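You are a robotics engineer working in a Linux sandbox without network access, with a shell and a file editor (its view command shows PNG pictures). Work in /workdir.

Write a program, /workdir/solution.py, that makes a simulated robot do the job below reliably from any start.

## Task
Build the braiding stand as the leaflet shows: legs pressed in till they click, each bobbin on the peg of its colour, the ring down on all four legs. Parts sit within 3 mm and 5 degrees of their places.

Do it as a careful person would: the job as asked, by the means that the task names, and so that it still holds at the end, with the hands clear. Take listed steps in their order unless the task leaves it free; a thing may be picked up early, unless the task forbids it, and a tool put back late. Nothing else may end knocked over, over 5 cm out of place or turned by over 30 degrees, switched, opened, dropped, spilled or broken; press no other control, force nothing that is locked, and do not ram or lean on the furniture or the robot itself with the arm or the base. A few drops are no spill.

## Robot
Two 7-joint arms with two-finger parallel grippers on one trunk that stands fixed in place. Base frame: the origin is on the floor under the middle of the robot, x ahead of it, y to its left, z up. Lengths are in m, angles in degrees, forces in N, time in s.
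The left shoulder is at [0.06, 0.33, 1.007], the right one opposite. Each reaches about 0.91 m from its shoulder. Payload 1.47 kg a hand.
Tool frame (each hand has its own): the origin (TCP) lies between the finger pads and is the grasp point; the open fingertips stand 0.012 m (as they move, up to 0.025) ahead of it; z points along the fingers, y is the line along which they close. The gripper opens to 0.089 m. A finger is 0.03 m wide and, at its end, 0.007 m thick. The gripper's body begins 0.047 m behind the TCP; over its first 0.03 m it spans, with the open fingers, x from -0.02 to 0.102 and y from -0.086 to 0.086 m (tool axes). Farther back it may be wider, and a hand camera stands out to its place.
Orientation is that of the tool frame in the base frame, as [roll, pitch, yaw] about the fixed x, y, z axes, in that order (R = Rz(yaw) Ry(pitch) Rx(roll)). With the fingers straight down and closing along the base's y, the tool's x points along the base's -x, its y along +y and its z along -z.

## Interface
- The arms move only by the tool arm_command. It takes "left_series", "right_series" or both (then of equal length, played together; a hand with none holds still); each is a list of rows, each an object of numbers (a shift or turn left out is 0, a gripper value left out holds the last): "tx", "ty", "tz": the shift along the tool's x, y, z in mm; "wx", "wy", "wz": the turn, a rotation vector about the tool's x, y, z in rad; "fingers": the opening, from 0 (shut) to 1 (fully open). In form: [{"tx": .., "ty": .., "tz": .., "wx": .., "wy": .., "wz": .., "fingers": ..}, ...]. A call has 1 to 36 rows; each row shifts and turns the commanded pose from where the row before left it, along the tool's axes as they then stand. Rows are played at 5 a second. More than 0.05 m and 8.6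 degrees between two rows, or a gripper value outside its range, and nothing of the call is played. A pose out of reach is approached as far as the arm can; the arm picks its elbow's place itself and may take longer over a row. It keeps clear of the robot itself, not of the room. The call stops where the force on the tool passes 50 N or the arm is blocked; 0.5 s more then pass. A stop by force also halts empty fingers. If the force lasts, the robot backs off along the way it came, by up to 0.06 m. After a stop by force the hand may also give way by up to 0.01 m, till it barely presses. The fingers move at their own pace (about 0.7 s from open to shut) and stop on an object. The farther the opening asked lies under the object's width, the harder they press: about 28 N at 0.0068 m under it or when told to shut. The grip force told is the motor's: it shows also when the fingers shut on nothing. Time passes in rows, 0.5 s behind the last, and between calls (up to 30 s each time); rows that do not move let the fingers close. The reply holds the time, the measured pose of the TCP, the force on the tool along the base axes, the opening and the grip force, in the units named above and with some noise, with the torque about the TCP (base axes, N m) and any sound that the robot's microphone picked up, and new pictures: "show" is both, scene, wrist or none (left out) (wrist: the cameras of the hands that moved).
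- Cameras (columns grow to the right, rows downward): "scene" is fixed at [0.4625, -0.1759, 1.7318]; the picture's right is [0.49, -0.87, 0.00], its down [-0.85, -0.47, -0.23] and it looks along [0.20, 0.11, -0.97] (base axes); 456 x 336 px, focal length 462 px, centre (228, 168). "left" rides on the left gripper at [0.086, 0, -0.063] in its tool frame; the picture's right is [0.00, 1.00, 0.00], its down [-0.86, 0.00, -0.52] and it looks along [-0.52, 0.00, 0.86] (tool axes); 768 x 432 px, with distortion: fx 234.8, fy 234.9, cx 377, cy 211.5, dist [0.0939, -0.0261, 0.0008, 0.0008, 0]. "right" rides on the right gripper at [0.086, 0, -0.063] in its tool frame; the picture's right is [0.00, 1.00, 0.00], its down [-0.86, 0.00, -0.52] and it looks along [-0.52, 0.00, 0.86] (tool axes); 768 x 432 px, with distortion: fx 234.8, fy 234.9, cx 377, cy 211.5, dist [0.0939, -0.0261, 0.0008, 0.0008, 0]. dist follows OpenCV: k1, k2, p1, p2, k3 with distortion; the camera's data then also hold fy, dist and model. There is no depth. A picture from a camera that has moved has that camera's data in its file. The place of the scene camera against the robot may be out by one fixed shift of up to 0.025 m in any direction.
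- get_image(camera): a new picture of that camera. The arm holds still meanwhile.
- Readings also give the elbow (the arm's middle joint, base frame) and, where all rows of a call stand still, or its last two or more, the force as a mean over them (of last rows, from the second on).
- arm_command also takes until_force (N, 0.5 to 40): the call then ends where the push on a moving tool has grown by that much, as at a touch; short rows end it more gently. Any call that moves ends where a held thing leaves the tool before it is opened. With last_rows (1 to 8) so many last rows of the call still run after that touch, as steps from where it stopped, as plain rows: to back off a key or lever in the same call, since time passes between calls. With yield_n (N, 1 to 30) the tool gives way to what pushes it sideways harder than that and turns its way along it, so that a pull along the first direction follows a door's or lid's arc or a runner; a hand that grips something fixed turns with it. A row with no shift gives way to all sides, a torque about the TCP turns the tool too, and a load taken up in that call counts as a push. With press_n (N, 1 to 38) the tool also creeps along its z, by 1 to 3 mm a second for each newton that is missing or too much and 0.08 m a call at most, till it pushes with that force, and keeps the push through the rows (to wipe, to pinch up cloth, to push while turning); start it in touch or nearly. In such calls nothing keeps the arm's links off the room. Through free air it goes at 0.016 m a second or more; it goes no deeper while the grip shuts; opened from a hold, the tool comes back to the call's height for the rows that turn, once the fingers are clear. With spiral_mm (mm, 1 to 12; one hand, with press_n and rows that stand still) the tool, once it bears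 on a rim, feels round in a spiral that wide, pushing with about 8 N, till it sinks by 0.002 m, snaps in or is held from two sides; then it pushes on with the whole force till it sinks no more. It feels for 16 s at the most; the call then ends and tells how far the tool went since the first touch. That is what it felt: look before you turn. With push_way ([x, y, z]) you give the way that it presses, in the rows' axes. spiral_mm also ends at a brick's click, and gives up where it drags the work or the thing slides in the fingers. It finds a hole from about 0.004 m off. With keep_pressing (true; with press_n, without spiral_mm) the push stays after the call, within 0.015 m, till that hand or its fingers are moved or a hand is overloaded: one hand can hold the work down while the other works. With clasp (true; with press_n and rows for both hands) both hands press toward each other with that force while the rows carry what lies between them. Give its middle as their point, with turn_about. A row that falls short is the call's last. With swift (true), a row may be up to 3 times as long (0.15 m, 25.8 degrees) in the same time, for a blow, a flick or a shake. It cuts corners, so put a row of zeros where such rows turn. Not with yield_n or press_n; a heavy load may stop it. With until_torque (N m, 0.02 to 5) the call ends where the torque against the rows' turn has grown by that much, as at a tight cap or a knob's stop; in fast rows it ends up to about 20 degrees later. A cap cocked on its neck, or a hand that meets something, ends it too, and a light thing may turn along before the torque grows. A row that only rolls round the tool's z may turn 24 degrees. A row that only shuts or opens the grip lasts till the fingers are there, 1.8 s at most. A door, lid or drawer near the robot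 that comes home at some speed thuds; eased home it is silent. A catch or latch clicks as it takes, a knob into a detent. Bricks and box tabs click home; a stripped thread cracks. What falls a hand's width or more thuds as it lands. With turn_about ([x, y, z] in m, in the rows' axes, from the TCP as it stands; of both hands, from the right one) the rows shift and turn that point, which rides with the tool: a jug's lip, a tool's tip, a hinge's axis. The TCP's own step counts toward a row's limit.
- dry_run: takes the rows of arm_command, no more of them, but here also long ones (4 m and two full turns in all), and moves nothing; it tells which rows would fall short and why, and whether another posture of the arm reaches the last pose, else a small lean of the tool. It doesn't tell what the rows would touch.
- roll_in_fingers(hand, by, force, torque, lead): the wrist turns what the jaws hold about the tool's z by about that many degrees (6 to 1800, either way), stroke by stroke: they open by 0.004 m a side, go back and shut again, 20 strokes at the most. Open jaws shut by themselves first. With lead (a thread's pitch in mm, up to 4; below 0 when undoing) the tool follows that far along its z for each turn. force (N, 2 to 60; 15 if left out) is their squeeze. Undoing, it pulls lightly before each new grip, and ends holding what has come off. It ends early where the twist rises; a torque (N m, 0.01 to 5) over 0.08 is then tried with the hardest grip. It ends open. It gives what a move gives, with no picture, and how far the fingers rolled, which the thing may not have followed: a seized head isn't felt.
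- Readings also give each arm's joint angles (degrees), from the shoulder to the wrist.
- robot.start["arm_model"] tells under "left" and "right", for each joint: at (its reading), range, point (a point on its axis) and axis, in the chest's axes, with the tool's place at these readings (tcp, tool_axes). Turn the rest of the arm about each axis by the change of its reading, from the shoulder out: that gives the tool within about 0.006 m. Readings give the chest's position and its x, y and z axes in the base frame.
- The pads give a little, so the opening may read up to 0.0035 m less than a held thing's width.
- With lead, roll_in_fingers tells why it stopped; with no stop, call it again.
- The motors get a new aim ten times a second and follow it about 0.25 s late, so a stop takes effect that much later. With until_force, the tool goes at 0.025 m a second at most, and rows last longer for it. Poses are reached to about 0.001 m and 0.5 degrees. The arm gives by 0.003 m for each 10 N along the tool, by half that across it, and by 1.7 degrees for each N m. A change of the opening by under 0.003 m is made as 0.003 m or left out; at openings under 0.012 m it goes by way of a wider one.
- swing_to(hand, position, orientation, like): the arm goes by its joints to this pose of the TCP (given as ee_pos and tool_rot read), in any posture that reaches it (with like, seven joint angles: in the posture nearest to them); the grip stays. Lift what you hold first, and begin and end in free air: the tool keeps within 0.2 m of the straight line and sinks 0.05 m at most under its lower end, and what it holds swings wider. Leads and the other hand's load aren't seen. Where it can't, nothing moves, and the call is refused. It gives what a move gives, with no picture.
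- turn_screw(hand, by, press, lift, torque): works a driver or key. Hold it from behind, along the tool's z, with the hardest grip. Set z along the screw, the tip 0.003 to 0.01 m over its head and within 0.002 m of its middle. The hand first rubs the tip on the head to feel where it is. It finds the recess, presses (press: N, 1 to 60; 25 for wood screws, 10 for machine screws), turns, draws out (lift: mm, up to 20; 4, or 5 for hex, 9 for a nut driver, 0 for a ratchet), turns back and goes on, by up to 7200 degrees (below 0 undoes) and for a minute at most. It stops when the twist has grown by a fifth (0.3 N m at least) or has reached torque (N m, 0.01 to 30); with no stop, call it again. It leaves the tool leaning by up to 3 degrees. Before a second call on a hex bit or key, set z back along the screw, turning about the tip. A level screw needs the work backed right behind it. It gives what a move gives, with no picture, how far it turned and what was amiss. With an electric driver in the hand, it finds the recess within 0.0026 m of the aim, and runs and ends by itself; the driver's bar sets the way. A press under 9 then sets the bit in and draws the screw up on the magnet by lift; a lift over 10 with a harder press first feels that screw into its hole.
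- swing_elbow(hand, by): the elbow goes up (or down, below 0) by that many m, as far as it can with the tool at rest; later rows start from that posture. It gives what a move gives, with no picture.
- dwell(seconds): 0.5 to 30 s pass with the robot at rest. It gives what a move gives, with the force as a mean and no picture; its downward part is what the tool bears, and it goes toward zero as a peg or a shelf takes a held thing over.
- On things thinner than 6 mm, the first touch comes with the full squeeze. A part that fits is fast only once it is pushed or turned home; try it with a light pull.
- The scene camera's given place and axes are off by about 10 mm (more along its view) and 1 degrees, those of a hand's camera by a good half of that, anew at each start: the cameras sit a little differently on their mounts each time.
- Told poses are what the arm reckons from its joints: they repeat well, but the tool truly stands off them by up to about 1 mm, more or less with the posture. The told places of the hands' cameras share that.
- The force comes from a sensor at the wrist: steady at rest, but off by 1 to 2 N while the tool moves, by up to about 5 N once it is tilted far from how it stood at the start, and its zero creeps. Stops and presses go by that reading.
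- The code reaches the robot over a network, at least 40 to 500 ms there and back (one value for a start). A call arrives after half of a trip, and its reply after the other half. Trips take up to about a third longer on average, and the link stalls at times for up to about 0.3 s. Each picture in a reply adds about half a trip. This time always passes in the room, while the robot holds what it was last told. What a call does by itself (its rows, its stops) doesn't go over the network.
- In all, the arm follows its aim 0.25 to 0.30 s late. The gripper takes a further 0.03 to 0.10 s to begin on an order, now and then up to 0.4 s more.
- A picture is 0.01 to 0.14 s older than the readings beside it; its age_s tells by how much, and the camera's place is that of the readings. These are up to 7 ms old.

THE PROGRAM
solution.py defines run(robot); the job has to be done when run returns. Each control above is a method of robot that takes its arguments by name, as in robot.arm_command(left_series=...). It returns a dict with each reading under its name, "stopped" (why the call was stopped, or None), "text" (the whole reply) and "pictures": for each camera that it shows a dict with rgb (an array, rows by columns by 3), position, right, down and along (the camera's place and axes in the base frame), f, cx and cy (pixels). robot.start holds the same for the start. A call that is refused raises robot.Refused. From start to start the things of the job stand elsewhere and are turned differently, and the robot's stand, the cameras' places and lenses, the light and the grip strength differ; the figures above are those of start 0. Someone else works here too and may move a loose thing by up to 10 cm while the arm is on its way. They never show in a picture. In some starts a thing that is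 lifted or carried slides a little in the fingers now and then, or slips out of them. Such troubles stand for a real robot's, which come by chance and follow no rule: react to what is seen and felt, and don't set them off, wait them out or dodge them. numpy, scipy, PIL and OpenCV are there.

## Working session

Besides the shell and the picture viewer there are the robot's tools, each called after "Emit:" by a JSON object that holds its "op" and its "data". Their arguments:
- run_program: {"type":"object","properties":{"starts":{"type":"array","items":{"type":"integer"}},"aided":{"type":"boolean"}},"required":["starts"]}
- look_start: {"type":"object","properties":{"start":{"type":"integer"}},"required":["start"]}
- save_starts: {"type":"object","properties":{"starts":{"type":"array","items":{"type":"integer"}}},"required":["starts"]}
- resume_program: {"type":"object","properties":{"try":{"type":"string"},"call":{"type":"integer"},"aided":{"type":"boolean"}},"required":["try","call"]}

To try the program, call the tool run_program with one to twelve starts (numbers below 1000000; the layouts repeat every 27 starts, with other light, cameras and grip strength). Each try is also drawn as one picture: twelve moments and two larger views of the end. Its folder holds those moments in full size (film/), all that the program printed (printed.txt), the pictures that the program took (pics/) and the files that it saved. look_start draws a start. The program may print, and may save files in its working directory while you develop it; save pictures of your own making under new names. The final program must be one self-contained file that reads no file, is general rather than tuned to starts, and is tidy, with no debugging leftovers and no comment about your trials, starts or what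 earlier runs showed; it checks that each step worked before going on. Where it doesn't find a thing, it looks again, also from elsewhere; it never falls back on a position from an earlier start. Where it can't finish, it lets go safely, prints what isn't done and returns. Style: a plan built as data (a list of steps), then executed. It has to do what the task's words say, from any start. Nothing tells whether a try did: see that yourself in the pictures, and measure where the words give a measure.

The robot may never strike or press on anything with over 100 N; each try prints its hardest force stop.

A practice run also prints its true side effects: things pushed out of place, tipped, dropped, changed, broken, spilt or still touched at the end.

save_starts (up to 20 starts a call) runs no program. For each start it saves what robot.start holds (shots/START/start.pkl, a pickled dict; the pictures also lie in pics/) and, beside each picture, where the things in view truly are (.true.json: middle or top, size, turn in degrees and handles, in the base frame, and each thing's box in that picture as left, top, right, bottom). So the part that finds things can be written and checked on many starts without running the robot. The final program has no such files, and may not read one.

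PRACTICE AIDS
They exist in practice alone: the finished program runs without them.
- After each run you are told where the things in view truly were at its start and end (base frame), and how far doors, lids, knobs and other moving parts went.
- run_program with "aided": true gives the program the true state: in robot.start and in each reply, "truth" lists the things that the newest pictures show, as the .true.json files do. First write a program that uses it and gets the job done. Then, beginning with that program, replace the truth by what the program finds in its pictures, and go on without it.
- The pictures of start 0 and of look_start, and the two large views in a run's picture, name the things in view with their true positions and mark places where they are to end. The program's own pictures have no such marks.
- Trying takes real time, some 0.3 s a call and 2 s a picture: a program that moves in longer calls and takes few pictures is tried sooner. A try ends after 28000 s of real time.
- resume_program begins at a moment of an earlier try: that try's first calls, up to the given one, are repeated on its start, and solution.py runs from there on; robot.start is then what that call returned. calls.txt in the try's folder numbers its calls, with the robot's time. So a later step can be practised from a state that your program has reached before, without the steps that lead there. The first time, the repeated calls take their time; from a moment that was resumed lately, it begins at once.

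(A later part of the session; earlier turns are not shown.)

```bash
cd /workdir; cat src/d_plan.py src/e_arms.py
```

```text
# --------------------------------------------------------------------------- grips and paths

HANDS = ('left', 'right')
DOWN = np.diag([1.0, -1.0, -1.0])
HOVER = 0.05
SLACK = {'leg': 0.008, 'bobbin': 0.007, 'ring': 0.022}
TIP = np.array([-0.015, 0, 0.0245])  # the leading edge of the shut fingers of a leaning hand


def aimed(heading, tilt, roll=0):
    """The tool's axes when it leans by `tilt` toward `heading`, with its camera on top."""
    angles = np.stack(np.broadcast_arrays(heading, -np.asarray(tilt), roll), -1)
    return Rotation.from_euler('ZYX', angles, degrees=True).as_matrix() @ DOWN


def angles_of(tools):
    """Heading, tilt and roll: the inverse of aimed()."""
    rotation = tools[..., :3, :3] @ DOWN
    return (yaw_of(rotation), np.degrees(np.arcsin(np.clip(rotation[..., 2, 0], -1, 1))),
            np.degrees(np.arctan2(rotation[..., 2, 1], rotation[..., 2, 2])))


def way_in(tools):
    """The most upward direction along which the open fingers can come and go."""
    across = tools[..., :3, 1]
    return unit(UP - across * across[..., 2:])


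@dataclass
class Grips:
    """Ways to hold a part: the tool's pose in the part's frame, the width held, and a cost."""
    poses: np.ndarray
    widths: np.ndarray
    costs: np.ndarray

    @classmethod
    def of(cls, rows):
        return cls(*(np.array(column) for column in zip(*rows)))


def side_grips(radius, reach, offsets, depths):
    """Grips across a cylinder whose wall runs `reach` either way from its middle."""
    along = np.linspace(-reach, reach, 41)
    for tilt, offset, depth in itertools.product(range(-90, 90, 10), offsets, depths):
        rotation = aimed(0, tilt)
        tool = pose_of(offset * UP - depth * rotation[:, 2], rotation)
        x, _, z = placed(inverse(tool), np.outer(along, UP)).T
        touched = along[(np.abs(x) < 0.0151) & (z > -0.0135) & (z < 0.0246)]
        if len(touched) and np.ptp(touched) > 0.016:
            yield tool, 2 * radius, touched.min(), touched.max(), depth


def leg_grips():
    grips = side_grips(LEG_RADIUS, LEG_SHOULDER, np.arange(-3, 4) * 0.01, (0.005, 0.014, 0.021))
    return Grips.of((tool, width, 100 * max(0.035 - high + low, 0) + 60 * (depth - 0.005) + 10 * abs(low + high))
                    for tool, width, low, high, depth in grips)


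def bobbin_grips():
    grips = side_grips(BOBBIN_RADIUS, 0.0185, np.arange(-3, 4) * 0.004, (0.005, 0.012, 0.019))
    rows = [(tool, width, 500 * max(0.0145 - min(-low, high), 0) + 60 * (depth - 0.005))
            for tool, width, low, high, depth in grips if min(-low, high) > 0.004]
    by_the_ends = turned([np.pi / 2, 0, 0]) @ DOWN
    rows += [(pose_of(-depth * by_the_ends[:, 2], by_the_ends), 2 * BOBBIN_END, 1 + 100 * depth)
             for depth in (0.012, 0.018, 0.024, 0.03)]
    return Grips.of(rows)


def ring_grips():
    """Grips on the ring's wall, with one finger in the middle hole."""
    rows = []
    for heading, tilt, side, depth in itertools.product(range(-30, 60, 15), (10, 20, 30), (-1, 1), (0.008, 0.014, 0.021)):
        rotation = aimed(heading, tilt)
        tool = pose_of(side * 0.053 * rotation[:, 1] - depth * rotation[:, 2], rotation)
        rows.append((tool, 0.054, 300 * (depth - 0.008) + abs(heading) / 45 + tilt / 30))
    return Grips.of(rows)


def squared(pose):
    """The same round part, with its axis pointing upward and its y level."""
    axis = pose[:3, 2] * np.sign(pose[2, 2] or 1)
    across = unit(np.cross(UP, axis)) if tilt_of(pose) > 3 else unit(np.cross(axis, [1, 0, 0]))
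    return pose_of(pose[:3, 3], np.column_stack([np.cross(across, axis), across, axis]))


def alike(thing, pose):
    """Poses in which a part would look the same as in the given one."""
    if thing.kind == 'ring':
        return pose @ pose_of(rotation=(DOWN if pose[2, 2] < 0 else np.eye(3)) @ yawed(np.arange(0, 360, 90)))
    spins = yawed(np.arange(0, 360, 15))
    return squared(pose) @ pose_of(rotation=np.concatenate([spins, spins @ DOWN]))


@dataclass
class Stop:
    """A pose of a part, with the best tool pose and its cost for each hand and grip."""
    pose: np.ndarray
    tools: np.ndarray
    costs: np.ndarray
    onward: float = 0.0  # the cost of getting the part from here to its goal


@dataclass
class Move:
    """One carry: which hand takes the part how, and where it puts it down."""
    cost: float
    hand: str
    width: float
    take: np.ndarray
    put: np.ndarray
    pose: np.ndarray
    final: bool


class Planner:
    """Chooses hands, grips, resting places and paths that are in reach and clear of things."""

    FULL_STRETCH = 0.638
    REGRIP_COST = 7

    def __init__(self, room, shoulders):
        self.room, self.shoulders = room, shoulders
        self.grips = {'leg': leg_grips(), 'bobbin': bobbin_grips(), 'ring': ring_grips()}
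        self.banned = []

    def stretch(self, hand, tools):
        """The distance that upper arm and forearm have to span."""
        wrist = tools[..., :3, 3] - 0.2467 * tools[..., :3, 2] - self.shoulders[hand]
        along = (wrist * tools[..., :3, 2]).sum(-1)
        return np.hypot(along, np.sqrt(np.maximum(length(wrist) ** 2 - along ** 2, 0)) - 0.076)

    def within_reach(self, hand, tool):
        while self.stretch(hand, tool) > self.FULL_STRETCH:
            tool = shifted(tool, 0.002 * unit((self.shoulders[hand] - tool[:3, 3]) * [1, 1, 0.2]))
        return tool

    def strain(self, hand, tools):
        """How awkward tool poses are for an arm; inf where it cannot work in them."""
        heading, tilt, roll = angles_of(tools)
        x, y = np.moveaxis(tools[..., :2, 3] - self.shoulders[hand][:2], -1, 0)
        swing = (heading - np.degrees(np.arctan2(y, x)) + 180) % 360 - 180
        stretch = np.maximum(self.stretch(hand, tools), self.stretch(hand, shifted(tools, HOVER * UP)))
        cost = ((tilt - 32) / 35) ** 2 + (roll / 20) ** 2 + (swing / 70) ** 2 + 2 * np.maximum((stretch - 0.6) / 0.04, 0) ** 2
        possible = (stretch < self.FULL_STRETCH) & (np.abs(swing) < 125) & (np.abs(heading) < 150)
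        possible &= (np.abs(roll) < 46) & (tilt > -45) & (tools[..., 2, 2] < -0.45)
        for other, tool in self.banned:
            if other == hand:
                possible &= np.abs(tools - tool).max((-1, -2)) > 0.2
        return np.where(possible, cost, np.inf)

    def room_for(self, tools, widths, slack, part, without):
        """The clearance of a hand that comes down open around a part and shuts on it."""
        sizes, index = np.unique(widths, return_inverse=True)
        opened, shut = (np.array([hand_balls(width + extra) for width in sizes]) for extra in (slack, 0))
        room = self.room.clearance(placed(tools, shut[index, :, :3]), shut[index, :, 3], without)
        for height in (0, 0.012, 0.03, 0.05, 0.075):
            left = np.nonzero(room > 0.001)[0]
            centres = placed(shifted(tools[left], height * way_in(tools[left])), opened[index[left], :, :3])
            radii = opened[index[left], :, 3]
            room[left] = np.minimum(room[left], self.room.clearance(centres, radii, without))
            if part is not None:
                room[left] = np.minimum(room[left], 4 * (part.distance(centres) - radii).min(-1))
        return room

    def costs_of(self, tools, widths, slack, part, without):
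        """The cost of tool poses for each hand."""
        costs = np.array([self.strain(hand, tools) for hand in HANDS])
        usable = np.isfinite(costs).any(0)
        if usable.any():
            room = self.room_for(tools[usable], np.broadcast_to(widths, usable.shape)[usable], slack, part, without)
            costs[:, usable] += np.where(room > 0.001, 5 * np.maximum(1 - room / 0.011, 0) ** 2, np.inf)
        return costs

    def stop(self, thing, pose, grips):
        part = copy(thing)
        part.pose = pose
        tools = alike(thing, pose) @ grips.poses[:, None]
        costs = self.costs_of(tools, grips.widths[:, None], SLACK[thing.kind], part, [thing])
        return Stop(pose, tools[np.arange(len(tools)), costs.argmin(-1)], costs.min(-1) + grips.costs / 2)

    def resting_places(self, thing):
        """Free poses for a part on and beside the leg board: first standing ones, then lying ones."""
        room = self.room
        if thing.kind == 'ring':
            return [[shifted(room.rest.pose, (REST_TOP + RING_FACE) * UP)] if room.rest.pose is not None else []]
        if room.board.pose is None:
            return []
        radius, _, half = thing.shape.hull[0].half
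        spots = [(x, y, z) for x in (-0.058, 0, 0.058) for y, z in ((-0.04, BOARD_TOP), (RAIL_OFFSET, RAIL_TOP), (0.125, 0))]
        spots += [(-0.1, -0.006, BOARD_TOP), (0.1, -0.006, BOARD_TOP)]
        if thing.kind == 'leg':
            standing = [pose_of((x, RAIL_OFFSET, LEG_STORED)) for x in SLOTS]
        else:
            standing = [pose_of((x, y, z + half)) for x, y, z in spots]
        lying = [pose_of((x, y, z + radius), yawed(yaw) @ turned([0, np.pi / 2, 0]))
                 for x, y, z in [(-0.07, 0.135, 0), (0, 0.135, 0), (-0.058, -0.02, BOARD_TOP), (0, -0.008, BOARD_TOP)]
                 for yaw in range(0, 180, 30)]

        def free(pose):
            points = placed(pose, thing.shape.points)
            points = points[points[:, 2] > pose[2, 3] - 0.4 * lowest_point(thing.shape, pose)]
            return room.clearance(points, 0, [thing]) > 0.005 and (
                thing is room.held or length(pose[:3, 3] - thing.pose[:3, 3]) > 0.01)

        return [[pose for pose in room.board.pose @ np.array(layer) if free(pose)] for layer in (standing, lying)]

    def next_move(self, thing, goal, holder=None, grip=None):
        """The first carry on the cheapest way to a goal, or None. A held part keeps its grip."""
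        grips = self.grips[thing.kind]
        if grip is None:
            start = self.stop(thing, thing.pose, grips)
        else:
            start = Stop(thing.pose, np.array([[thing.pose @ grip.poses[0]]] * 2),
                         np.where([[hand == holder] for hand in HANDS], 0, np.inf))

        def move_to(stop):
            end = stop if grip is None else self.stop(thing, stop.pose, grip)
            costs = start.costs + end.costs
            best = np.unravel_index(costs.argmin(), costs.shape)
            return Move(costs[best] + stop.onward, HANDS[best[0]], (grip or grips).widths[best[1]],
                        start.tools[best], end.tools[best], stop.pose, stop.pose is goal)

        if not np.isfinite(start.costs).any():
            return None
        stops = [self.stop(thing, goal, grips)] if goal is not None else []
        moves = [move_to(stop) for stop in stops]
        for rank, layer in enumerate(self.resting_places(thing)):
            if any(move.cost < (rank + 1.5) * self.REGRIP_COST for move in moves):
                break
            added = [replace(self.stop(thing, pose, grips), onward=np.inf if stops else 0) for pose in layer]
            for stop in added * 2 * (goal is not None):
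                stop.onward = self.REGRIP_COST + min((stop.costs + other.costs).min() + other.onward
                                                     for other in stops + added if other is not stop)
            stops += added * (goal is not None)
            moves += [move_to(stop) for stop in added]
        return min((move for move in moves if np.isfinite(move.cost)), key=lambda move: move.cost, default=None)

    def opening_for(self, thing, tool, width):
        """The widest useful opening that costs no clearance."""
        least = SLACK[thing.kind]
        slacks = [least + extra for extra in (0.01, 0.006, 0.003, 0)]
        rooms = [self.room_for(tool[None], [width], slack, None, [thing])[0] for slack in slacks]
        return width + next(slack for slack, room in zip(slacks, rooms) if room >= min(rooms[-1] - 0.0005, 0.007))

    def press(self, thing, point):
        """The hand and the tool pose that put the shut fingers' edge on a point, or None."""
        rotations = aimed(*np.reshape(np.meshgrid(np.arange(-120, 121, 15), np.arange(10, 56, 5)), (2, -1)))
        tools = pose_of(point - rotations @ TIP, rotations)
        costs = self.costs_of(tools, 0.0, 0, None, [thing]) + angles_of(tools)[1] / 12
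        hand, best = np.unravel_index(costs.argmin(), costs.shape)
        return (HANDS[hand], tools[best]) if np.isfinite(costs[hand, best]) else None

    def line(self, hand, start, end, step=0.03):
        """Poses from one to another, close enough together to be the rows of a move."""
        first, last = np.array(angles_of(start)), np.array(angles_of(end))
        count = int(max(length(end[:3, 3] - start[:3, 3]) / step, np.abs(last - first).sum() / 7.5)) + 1
        fractions = np.arange(1, count + 1)[:, None] / count
        poses = pose_of(start[:3, 3] + fractions * (end - start)[:3, 3], aimed(*(first + fractions * (last - first)).T))
        return [self.within_reach(hand, pose) for pose in poses]

    def path(self, hand, start, end, opening, grip=None):
        """Poses that rise, cross over everything, and stop at or above the end."""
        balls = hand_balls(opening)
        if grip is not None:
            points = placed(inverse(grip), self.room.held.shape.points)
            balls = np.vstack([balls, np.c_[points, np.full(len(points), 0.003)]])
        lowest, options = max(start[2, 3], end[2, 3]), []
        near = length(end[:3, 3] - start[:3, 3]) < 0.03
        for height in [0] * int(near) + list(lowest + np.arange(0, 0.2, 0.015)):
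            corners = [shifted(pose, max(height - pose[2, 3], 0) * UP) for pose in (start, end)]
            fine = np.array([self.within_reach(hand, corners[0]), *self.line(hand, *corners, step=0.012)])
            room = self.room.clearance(placed(fine, balls[:, :3]), balls[:, 3]).min()
            options.append((room, corners))
            if room > (0.016 if height else 0.004):
                break
        _, (first, last) = max(options, key=lambda option: option[0])
        rise = self.line(hand, start, first) if first[2, 3] > start[2, 3] + 0.002 else []
        return rise + rise[-1:] + self.line(hand, rise[-1] if rise else start, last)


# ---------------------------------------------------------------------------------- the arms

class Mishap(Exception):
    """Something went otherwise than planned; the step can be tried again."""


class Arms:
    """The robot's controls, in terms of poses."""

    WIDEST = 0.0887
    MOST_ROWS = 36

    def __init__(self, robot):
        self.robot, self.readings = robot, robot.start
        self.clicks = 0
        chest = pose_of(robot.start['chest position'], np.transpose(robot.start['chest axes']))
        self.shoulders = {hand: placed(chest, np.array(robot.start['arm_model'][hand]['point']))[0] for hand in HANDS}

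    def pose(self, hand):
        rotation = Rotation.from_euler('xyz', self.readings[hand + '_tool_rot'], degrees=True)
        return pose_of(self.readings[hand + '_ee_pos'], rotation.as_matrix())

    def opening(self, hand):
        return self.readings[hand + '_opening']

    def joints(self, hand):
        return np.array(self.readings[hand + '_joint angles'])

    def act(self, control, **arguments):
        """Calls a control that moves; returns why it was stopped, if it was."""
        try:
            self.readings = control(**arguments)
        except self.robot.Refused as refusal:
            raise Mishap(f'the robot refused: {refusal}') from None
        self.clicks += any('snap' in line or 'click' in line
                           for line in self.readings['text'].splitlines() if line.startswith('heard'))
        return self.readings['stopped']

    def rows(self, hand, poses):
        rows = []
        for before, after in zip([self.pose(hand), *poses], poses):
            step = gap(np.eye(4), inverse(before) @ after) * np.repeat([1000, 1], 3)
            rows.append(dict(zip(('tx', 'ty', 'tz', 'wx', 'wy', 'wz'), step.tolist())))
        return rows

    def follow(self, hand, poses, opening=None, **options):
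        """Moves through poses and comes to rest; returns why it was stopped, if it was."""
        rows = self.rows(hand, poses) + [{}]
        if opening is not None:
            rows[0]['fingers'] = min(opening / self.WIDEST, 1.0)
        for first in range(0, len(rows), self.MOST_ROWS):
            stopped = self.act(self.robot.arm_command, **{hand + '_series': rows[first:first + self.MOST_ROWS]}, **options)
            if stopped:
                return stopped
        return None

    def can_follow(self, hand, poses):
        few = [poses[int(k)] for k in np.linspace(0, len(poses) - 1, min(len(poses), self.MOST_ROWS)).round()]
        try:
            return 'fall short' not in self.robot.dry_run(**{hand + '_series': self.rows(hand, few)})['text']
        except self.robot.Refused:
            return False

    def fingers(self, hand, opening):
        self.follow(hand, [], opening)

    def swing(self, hand, pose, like):
        orientation = Rotation.from_matrix(pose[:3, :3]).as_euler('xyz', degrees=True)
        return self.act(self.robot.swing_to, hand=hand, position=pose[:3, 3].tolist(),
                        orientation=orientation.tolist(), like=list(like))

    def feel_in(self, hand, force, width):
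        """Presses straight down and feels round in a spiral till the held part sinks in."""
        self.act(self.robot.arm_command, **{hand + '_series': [{}] * 5}, press_n=force, spiral_mm=width,
                 push_way=(-self.pose(hand)[2, :3]).tolist())

    def yielded(self, tool, force):
        """The pose to aim for so that the arm, which gives, pushes straight down with a force."""
        return shifted(tool, -0.00015 * force * (UP + tool[2, 2] * tool[:3, 2]))
```

```bash
cd /workdir; cat src/f_build.py
```

```text
# ----------------------------------------------------------------------------------- the job

@dataclass(eq=False)
class Seat:
    """A place on the base: the part for it, its pose there, and how far it slides in."""
    name: str
    kind: str
    pose: np.ndarray
    depth: float
    colour: str = None


LEG_SEATS = [Seat(f'the leg by the {name} peg', 'leg', pose_of((*at, LEG_SEAT)), 0.0155) for name, at in zip(COLOURS, HOLES)]
BOBBIN_SEATS = [Seat(f'the {name} bobbin', 'bobbin', pose_of((*at, BOBBIN_SEAT)), 0.022, name) for name, at in PEGS.items()]
RING_SEATS = [Seat('the ring', 'ring', pose_of((0, 0, RING_SEAT)), 0.015)]

# Poses of the left hand, mirrored for the right one, as (x, y, z above the table, heading, tilt).
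# PARK is in the base frame; the viewpoints are reckoned from the stand's base.
PARK, PARK_JOINTS = (0.46, 0.36, 0.28, -5, 35), (0, 0, 0, 110, 0, 40, 0)
WIDE_VIEWS = [(-0.04, 0.24, 0.23, -5, 25), (0, 0.29, 0.21, -65, 55)]
CLOSE_VIEWS = [(-0.03, 0.07, 0.18, -45, 25), (-0.14, 0.08, 0.2, 5, 52)]
SPARE_VIEWS = [(0.06, 0.1, 0.22, -20, 40), (0.02, 0.4, 0.23, 0, 35), (-0.17, 0.25, 0.21, 0, 22), (-0.15, 0, 0.2, -30, 20)]


class Builder:
    """Carries out the steps of the plan."""

    def __init__(self, robot):
        self.robot, self.arms, self.room = robot, Arms(robot), Room()
        self.planner = Planner(self.room, self.arms.shoulders)
        self.cameras = {hand: Camera(np.eye(4)) for hand in HANDS}
        self.pictures = 0
        self.middle = WORK_AREA.mean(0)
        self.parked = {}  # the joint angles of each hand that is parked
        self.holder, self.grip = None, None
        self.clicked, self.presses = set(), {}

    # ---- moving

    def pose_for(self, hand, spec, origin=(0, 0)):
        x, y, z, heading, tilt = spec
        side = 1 if hand == 'left' else -1
        pose = pose_of((origin[0] + x, origin[1] + side * y, self.room.table + z), aimed(side * heading, tilt))
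        return self.planner.within_reach(hand, pose)

    def move(self, hand, poses, opening=None, **options):
        """Follows poses and makes sure that what the hand held is still in it."""
        stopped = self.arms.follow(hand, poses, opening, **options)
        self.check_hold()
        return stopped

    def straight(self, hand, pose, step=0.02, **options):
        return self.move(hand, self.planner.line(hand, self.arms.pose(hand), pose, step), **options)

    def check_hold(self):
        thing = self.room.held
        if thing is None:
            return
        thing.pose = self.arms.pose(self.holder) @ inverse(self.grip.poses[0])
        if self.arms.opening(self.holder) < self.grip.widths[0] - 0.008 or 'leaves' in (self.arms.readings['stopped'] or ''):
            hand = self.holder
            self.holder = self.grip = self.room.held = None
            self.room.lose(thing, self.pictures)
            self.arms.fingers(hand, self.arms.opening(hand) + 0.03)
            raise Mishap(f'the {thing.name} has slipped out of the fingers')

    def path_to(self, hand, pose, opening=None):
        grip = self.grip.poses[0] if hand == self.holder else None
        return self.planner.path(hand, self.arms.pose(hand), pose, max(opening or 0, self.arms.opening(hand)), grip)

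    def travel(self, hand, pose, opening=None):
        """Goes over everything to a pose, or to a free place above it."""
        path = self.path_to(hand, pose, opening)
        self.parked.pop(hand, None)
        rise = [step for step in path if length(step[:2, 3] - self.arms.pose(hand)[:2, 3]) < 0.002][:-1]
        if opening is not None and rise and self.move(hand, rise):
            raise Mishap('the hand was stopped as it rose')
        if self.move(hand, path[len(rise):] if opening is not None else path, opening):
            raise Mishap('the hand was stopped on its way')

    def park(self, hand):
        """Takes a hand out of the way and gives its arm the usual posture."""
        if hand in self.parked:
            return
        pose, here = self.pose_for(hand, PARK), self.arms.pose(hand)
        clear = here[0, 3] < pose[0, 3] + 0.15 and here[2, 3] > pose[2, 3] - 0.05
        if not clear:
            if not self.arms.can_follow(hand, self.path_to(hand, pose)):
                pose[:3, :3] = here[:3, :3]
            self.travel(hand, self.planner.within_reach(hand, pose))
        if self.arms.swing(hand, self.pose_for(hand, PARK), PARK_JOINTS):
            raise Mishap('the arm was stopped on its way back')
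        self.check_hold()
        self.parked[hand] = True

    def make_way_for(self, hand):
        self.park(HANDS[hand == 'left'])

    def park_both(self):
        try:
            self.park('right')
        except Mishap:
            self.park('left')
        for hand in HANDS:
            self.park(hand)

    def come_down(self, hand, hover, focus, opening=None):
        """Travels to a pose, looking first if it has to come down among things. Returns what the last look confirmed."""
        self.travel(hand, hover, opening)
        if self.arms.pose(hand)[2, 3] > hover[2, 3] + 0.03:
            self.look(hand, focus)
        if length(self.arms.pose(hand)[:3, 3] - hover[:3, 3]) > 0.004 and self.straight(hand, hover, until_force=6):
            raise Mishap('the hand touched something on its way down')
        return self.look(hand, focus)

    # ---- looking

    def snap(self, hand):
        picture = self.robot.get_image(camera=hand)['pictures'][hand]
        view = View(picture, self.cameras[hand], self.arms.pose(hand), self.arms.opening(hand), self.pictures)
        self.pictures += 1
        if hand == self.holder:
            self.room.fit_held(view, self.arms.pose(hand))
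            self.grip.poses[0] = inverse(self.room.held.pose) @ self.arms.pose(hand)
        elif self.holder:
            view.carried = [copy(self.room.held)]
        return view

    def look(self, hand, focus=()):
        """Checks the things against a new picture; a mishap if one of `focus` has gone."""
        confirmed = self.room.take_in(self.snap(hand), focus)
        for thing in focus:
            if thing.pose is None:
                raise Mishap(f'the {thing.name} is not where it was')
        return confirmed

    def visit(self, hand, spec):
        """Takes a hand to a viewpoint, and tells whether it can get there."""
        self.make_way_for(hand)
        pose = self.pose_for(hand, spec, self.middle)
        if not self.arms.can_follow(hand, self.path_to(hand, pose)):
            self.park(hand)
            if not self.arms.can_follow(hand, self.path_to(hand, pose)):
                return False
        self.travel(hand, pose, None if hand == self.holder else self.arms.WIDEST)
        return True

    def survey(self):
        """Finds the base, calibrates both cameras on it, and then finds everything else."""
        room = self.room

        def sight_base(views):
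            evidence = [Evidence(view, []) for view in views]
            pose = search(room.base.shape, evidence, room.table, [])
            return pose if pose is not None and agreement(room.base.shape, evidence, pose)[0] > 0.3 else None

        room.base.pose, room.table = None, TABLE_HEIGHT
        self.cameras = {hand: Camera(np.eye(4)) for hand in HANDS}
        self.park_both()
        pose = sight_base([self.snap(hand) for hand in HANDS])
        if pose is not None:
            self.middle = pose[:2, 3]
        views = [self.snap(hand) for hand in HANDS[::-1] for spec in WIDE_VIEWS + CLOSE_VIEWS if self.visit(hand, spec)]
        room.base.pose = sight_base(views)
        if room.base.pose is None or not room.calibrate(views):
            raise Mishap('the views do not agree on the base')
        room.views, self.middle = views, room.base.pose[:2, 3]
        room.leaflet.pose = search_leaflet(views, room.base.pose[:3, 3])
        room.find_missing()

    def hunt(self, needed):
        """Looks for what is missing, from one viewpoint after another; a mishap if it is needed and not found."""
        room = self.room
        lost = [thing for thing in room.missing() if thing in needed or not (self.holder or thing.given_up)]
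        if self.holder:
            stations = [(hand, None) for hand in HANDS if hand != self.holder] + [(self.holder, spec) for spec in WIDE_VIEWS + SPARE_VIEWS]
        else:
            hands = sorted(HANDS, key=lambda hand: hand in self.parked)
            stations = [(hand, spec) for specs in (CLOSE_VIEWS + WIDE_VIEWS, SPARE_VIEWS) for hand in hands for spec in specs]
        for hand, spec in [(None, None)] + stations:
            if hand and (spec is None or self.visit(hand, spec)):
                self.look(hand)
            lost = [thing for thing in lost if thing.pose is None and not room.find(thing)]
            if not lost:
                return
        for thing in lost:
            thing.given_up = True
        if set(lost) & set(needed):
            raise Mishap(f'the {lost[0].name} is not to be found')

    # ---- handling

    def choose(self, things, goal):
        """The best next move for any of some things, checked with the robot for reach."""
        self.planner.banned = []
        for _ in range(12):
            options = [(self.planner.next_move(thing, goal, self.holder, self.grip), thing) for thing in things]
            options = [(move, thing) for move, thing in options if move]
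            if not options:
                break
            move, thing = min(options, key=lambda option: option[0].cost)
            hand, here = move.hand, self.arms.pose(move.hand)
            self.make_way_for(hand)
            over_take, over_put = (shifted(tool, HOVER * UP) for tool in (move.take, move.put))
            there = [] if self.holder else self.planner.line(hand, here, over_take) + [move.take, over_take]
            onward = self.planner.line(hand, there[-1] if there else here, over_put) + [move.put]
            if self.arms.can_follow(hand, there + onward):
                return move, thing
            if hand not in self.parked and not self.holder:
                self.park(hand)
            else:
                self.planner.banned.append((hand, move.take if there and not self.arms.can_follow(hand, there) else move.put))
        raise Mishap(f'there is no way to bring the {things[0].name} to its place')

    def take(self, move, thing):
        """Picks a thing up, after a close look at it."""
        hand, grip = move.hand, inverse(thing.pose) @ move.take
        opening = self.planner.opening_for(thing, move.take, move.width)
        self.come_down(hand, shifted(move.take, 0.07 * way_in(move.take)), [thing], opening)
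        tool = thing.pose @ grip
        room = self.planner.room_for(tool[None], [move.width], opening - move.width, None, [thing])[0]
        if length(tool[:3, 3] - move.take[:3, 3]) > 0.008 or room < 0:
            raise Mishap(f'the {thing.name} lies otherwise than it seemed to')
        self.straight(hand, shifted(tool, 0.06 * way_in(tool)))
        stopped = self.straight(hand, tool, until_force=6)
        if stopped and length(self.arms.pose(hand)[:3, 3] - tool[:3, 3]) > 0.003:
            self.retreat(hand)
            self.room.lose(thing, self.pictures)
            raise Mishap(f'the fingers were stopped on the way to the {thing.name}')
        self.arms.fingers(hand, 0)
        if abs(self.arms.opening(hand) - move.width) > (0.008 if thing.kind == 'ring' else 0.003):
            self.arms.fingers(hand, opening)
            self.retreat(hand)
            self.room.lose(thing, self.pictures)
            raise Mishap(f'the fingers have missed the {thing.name}')
        self.room.unload(thing)
        self.holder, self.room.held = hand, thing
        self.grip = Grips(grip[None], np.array([self.arms.opening(hand)]), np.zeros(1))
        lifts = [shifted(self.arms.pose(hand), height * UP) for height in (0.003, 0.008, 0.016, 0.028, HOVER)]
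        self.move(hand, lifts)

    def retreat(self, hand):
        tool = self.arms.pose(hand)
        self.move(hand, [self.planner.within_reach(hand, shifted(tool, way * way_in(tool))) for way in (0.006, 0.02, 0.045, 0.07)])

    def height_over(self, tool):
        return self.arms.pose(self.holder)[2, 3] - tool[2, 3]

    def slide_in(self, tool, depth):
        """Lowers the held part into its hole or onto its peg, feeling for it if it bears on the rim."""
        hand = self.holder
        for _ in range(2):
            self.straight(hand, shifted(tool, (depth + 0.005) * UP))
        self.straight(hand, shifted(tool, -0.002 * UP), step=0.003, until_force=5)
        if self.height_over(tool) > depth - 0.005:
            self.arms.feel_in(hand, 14, 5)
            self.check_hold()
        if self.height_over(tool) > depth - 0.005:
            self.retreat(hand)
            raise Mishap(f'the {self.room.held.name} has not gone in')

    def put(self, move, seat):
        """Brings the held thing to the end of a move and lets go of it."""
        room, hand, thing = self.room, self.holder, self.room.held
        anchor = room.base if move.final else room.rest if thing.kind == 'ring' else room.board
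        place = inverse(anchor.pose) @ move.put @ inverse(self.grip.poses[0])
        focus = [room.base] * move.final
        if self.come_down(hand, shifted(move.put, HOVER * UP), focus) != focus:
            self.room.take_in(self.snap(HANDS[hand == 'left']), [])
        if anchor.pose is None:
            raise Mishap(f'the {anchor.name} is not where it was')
        tool = anchor.pose @ place @ self.grip.poses[0]
        change = gap(move.put, tool)
        if length(change[:3]) > 0.008 or length(change[3:]) > 0.08:
            return
        if move.final or (thing.kind == 'leg' and tilt_of(move.pose) < 1):
            clicks = self.arms.clicks
            self.slide_in(tool, seat.depth if seat else LEG_SEATS[0].depth)
            if move.final and (thing.kind == 'leg' or self.height_over(tool) > 0.002):
                here = self.arms.pose(hand)
                self.straight(hand, self.arms.yielded(shifted(here, -self.height_over(tool) * UP), 28), 0.0015, until_force=20)
            if move.final and self.arms.clicks > clicks:
                self.clicked.add(seat)
        else:
            self.straight(hand, shifted(tool, 0.012 * UP), until_force=5)
            self.straight(hand, shifted(tool, -0.004 * UP), step=0.002, until_force=3)
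        height = max(self.height_over(tool), 0)
        self.let_go()
        thing.pose = shifted(anchor.pose @ place, height * UP * move.final)
        if move.final:
            room.base.riders[thing] = inverse(room.base.pose) @ thing.pose
        self.look(hand, focus + [thing])

    def let_go(self):
        hand, thing = self.holder, self.room.held
        opening = self.grip.widths[0] + SLACK[thing.kind]
        self.holder = self.grip = self.room.held = None
        thing.since = self.pictures
        self.arms.fingers(hand, opening)
        self.retreat(hand)

    def press(self, thing, seat):
        """Presses a part home with the tips of the shut fingers."""
        top = thing.pose[:3, 3] + thing.shape.hull[0].half[2] * UP
        points = [top]
        if thing.kind == 'ring':
            points = placed(thing.pose, 0.055 * yawed([0, 90, 180, 270])[:, :, 0]) + RING_FACE * UP
            points = points[np.argsort(-points[:, 2])]
        self.presses[seat] = self.presses.get(seat, 0) + 1
        clicks = self.arms.clicks
        for point in points:
            found = self.planner.press(thing, point)
            if found is None:
                raise Mishap(f'there is no room to press the {thing.name} home')
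            hand, tool = found
            self.make_way_for(hand)
            offset = tool[:3, 3] - thing.pose[:3, 3]
            self.come_down(hand, shifted(tool, 0.03 * UP), [self.room.base, thing], 0)
            tool = pose_of(thing.pose[:3, 3] + offset, tool[:3, :3])
            self.straight(hand, shifted(tool, 0.01 * UP))
            self.straight(hand, shifted(tool, -0.008 * UP), 0.003, until_force=4)
            force = 38 if thing.kind == 'leg' else 20
            self.straight(hand, self.arms.yielded(self.arms.pose(hand), force + 25), 0.0015, until_force=force)
            self.retreat(hand)
        if self.arms.clicks > clicks:
            self.clicked.add(seat)
        thing.since = self.pictures
        self.room.base.riders[thing] = seat.pose @ pose_of(rotation=levelled(inverse(self.room.base.pose) @ thing.pose)[:3, :3])
        self.room.put(self.room.base, self.room.base.pose)
        self.look(hand, [self.room.base, thing])

    # ---- judging

    def parts_for(self, seat):
        return {'leg': self.room.legs, 'ring': [self.room.ring]}.get(seat.kind) or [self.room.bobbins[seat.colour]]

    def misfit(self, thing, seat):
        """How far a thing is from a seat: sideways, upward, and in degrees."""
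        local = inverse(self.room.base.pose @ seat.pose) @ thing.pose
        twist = abs((yaw_of(local) + 45) % 90 - 45) if seat.kind == 'ring' else 0
        return length(local[:2, 3]), local[2, 3], max(tilt_of(local), twist)

    def occupant(self, seat):
        """The part that has gone into a seat, if not yet all the way."""
        for thing in self.parts_for(seat):
            if thing in self.room.known():
                aside, above, degrees = self.misfit(thing, seat)
                if aside < 0.005 and above < seat.depth - 0.003 and degrees < 8:
                    return thing
        return None

    def is_home(self, seat):
        thing = self.occupant(seat)
        if thing is None:
            return False
        aside, above, degrees = self.misfit(thing, seat)
        presses = self.presses.get(seat, 0)
        heard = seat.kind != 'leg' or seat in self.clicked or presses >= 2
        return heard and aside < 0.003 and above < (0.003 if presses else 0.002) and degrees < 5

    # ---- the steps

    def fill(self, seat):
        """Gets the right part into a seat, all the way."""
        room = self.room
        for _ in range(10):
            parts = self.parts_for(seat)
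            self.hunt([room.base] + parts * (not self.holder))
            if self.holder:
                goal = room.base.pose @ seat.pose if room.held in parts else None
                self.put(self.choose([room.held], goal)[0], seat)
            elif self.is_home(seat):
                room.base.riders[self.occupant(seat)] = inverse(room.base.pose) @ self.occupant(seat).pose
                return
            elif self.occupant(seat):
                if self.presses.get(seat, 0) >= 3:
                    break
                self.press(self.occupant(seat), seat)
            else:
                taken = [self.occupant(other) for other in LEG_SEATS]
                self.clicked.discard(seat)
                self.take(*self.choose([part for part in parts if part not in taken], room.base.pose @ seat.pose))
        raise Mishap(f'{seat.name} is not home')

    def inspect(self, seats):
        """Measures the seated parts from several sides and sets right what is not home."""
        for _ in range(3):
            for seat in seats:
                self.fill(seat)
            parts = [self.occupant(seat) for seat in seats]
            for hand in sorted(HANDS, key=lambda hand: hand in self.parked):
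                for spec in (CLOSE_VIEWS[1], WIDE_VIEWS[1]):
                    if self.visit(hand, spec):
                        self.look(hand, [self.room.base, *parts])
            if all(self.is_home(seat) for seat in seats):
                return
        raise Mishap('not every part is home')

    def give_up(self):
        """Sets down what is held and takes the hands away."""
        for _ in range(3):
            try:
                if self.holder:
                    self.put(self.choose([self.room.held], None)[0], None)
                if not self.holder:
                    return self.park_both()
            except Mishap as mishap:
                print(f'While clearing up: {mishap}.')
        if self.holder:
            here = self.arms.pose(self.holder)
            self.arms.follow(self.holder, self.planner.line(self.holder, here, shifted(here, -0.3 * UP)), until_force=4)
            self.let_go()


@dataclass
class Step:
    title: str
    action: callable
    arguments: tuple = ()
    tries: int = 8


PLAN = [
    Step('find the parts', Builder.survey, tries=3),
    *(Step(f'press in {seat.name}', Builder.fill, (seat,)) for seat in LEG_SEATS),
    *(Step(f'put {seat.name} on its peg', Builder.fill, (seat,)) for seat in BOBBIN_SEATS),
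    Step('check the legs and the bobbins', Builder.inspect, (LEG_SEATS + BOBBIN_SEATS,)),
    *(Step(f'put {seat.name} down on the legs', Builder.fill, (seat,)) for seat in RING_SEATS),
    Step('check the whole stand', Builder.inspect, (LEG_SEATS + BOBBIN_SEATS + RING_SEATS,)),
    Step('take the hands away', Builder.park_both),
]


def attempt(builder, step):
    """Carries out a step, again after a mishap; True if it has been done."""
    for _ in range(step.tries):
        try:
            step.action(builder, *step.arguments)
            return True
        except Mishap as mishap:
            print(f'{step.title}: {mishap}.')
    return False


def run(robot):
    builder = Builder(robot)
    for number, step in enumerate(PLAN):
        if not attempt(builder, step):
            builder.give_up()
            print('Not done: ' + '; '.join(left.title for left in PLAN[number:]) + '.')
            return
    print('The stand is built.')
```

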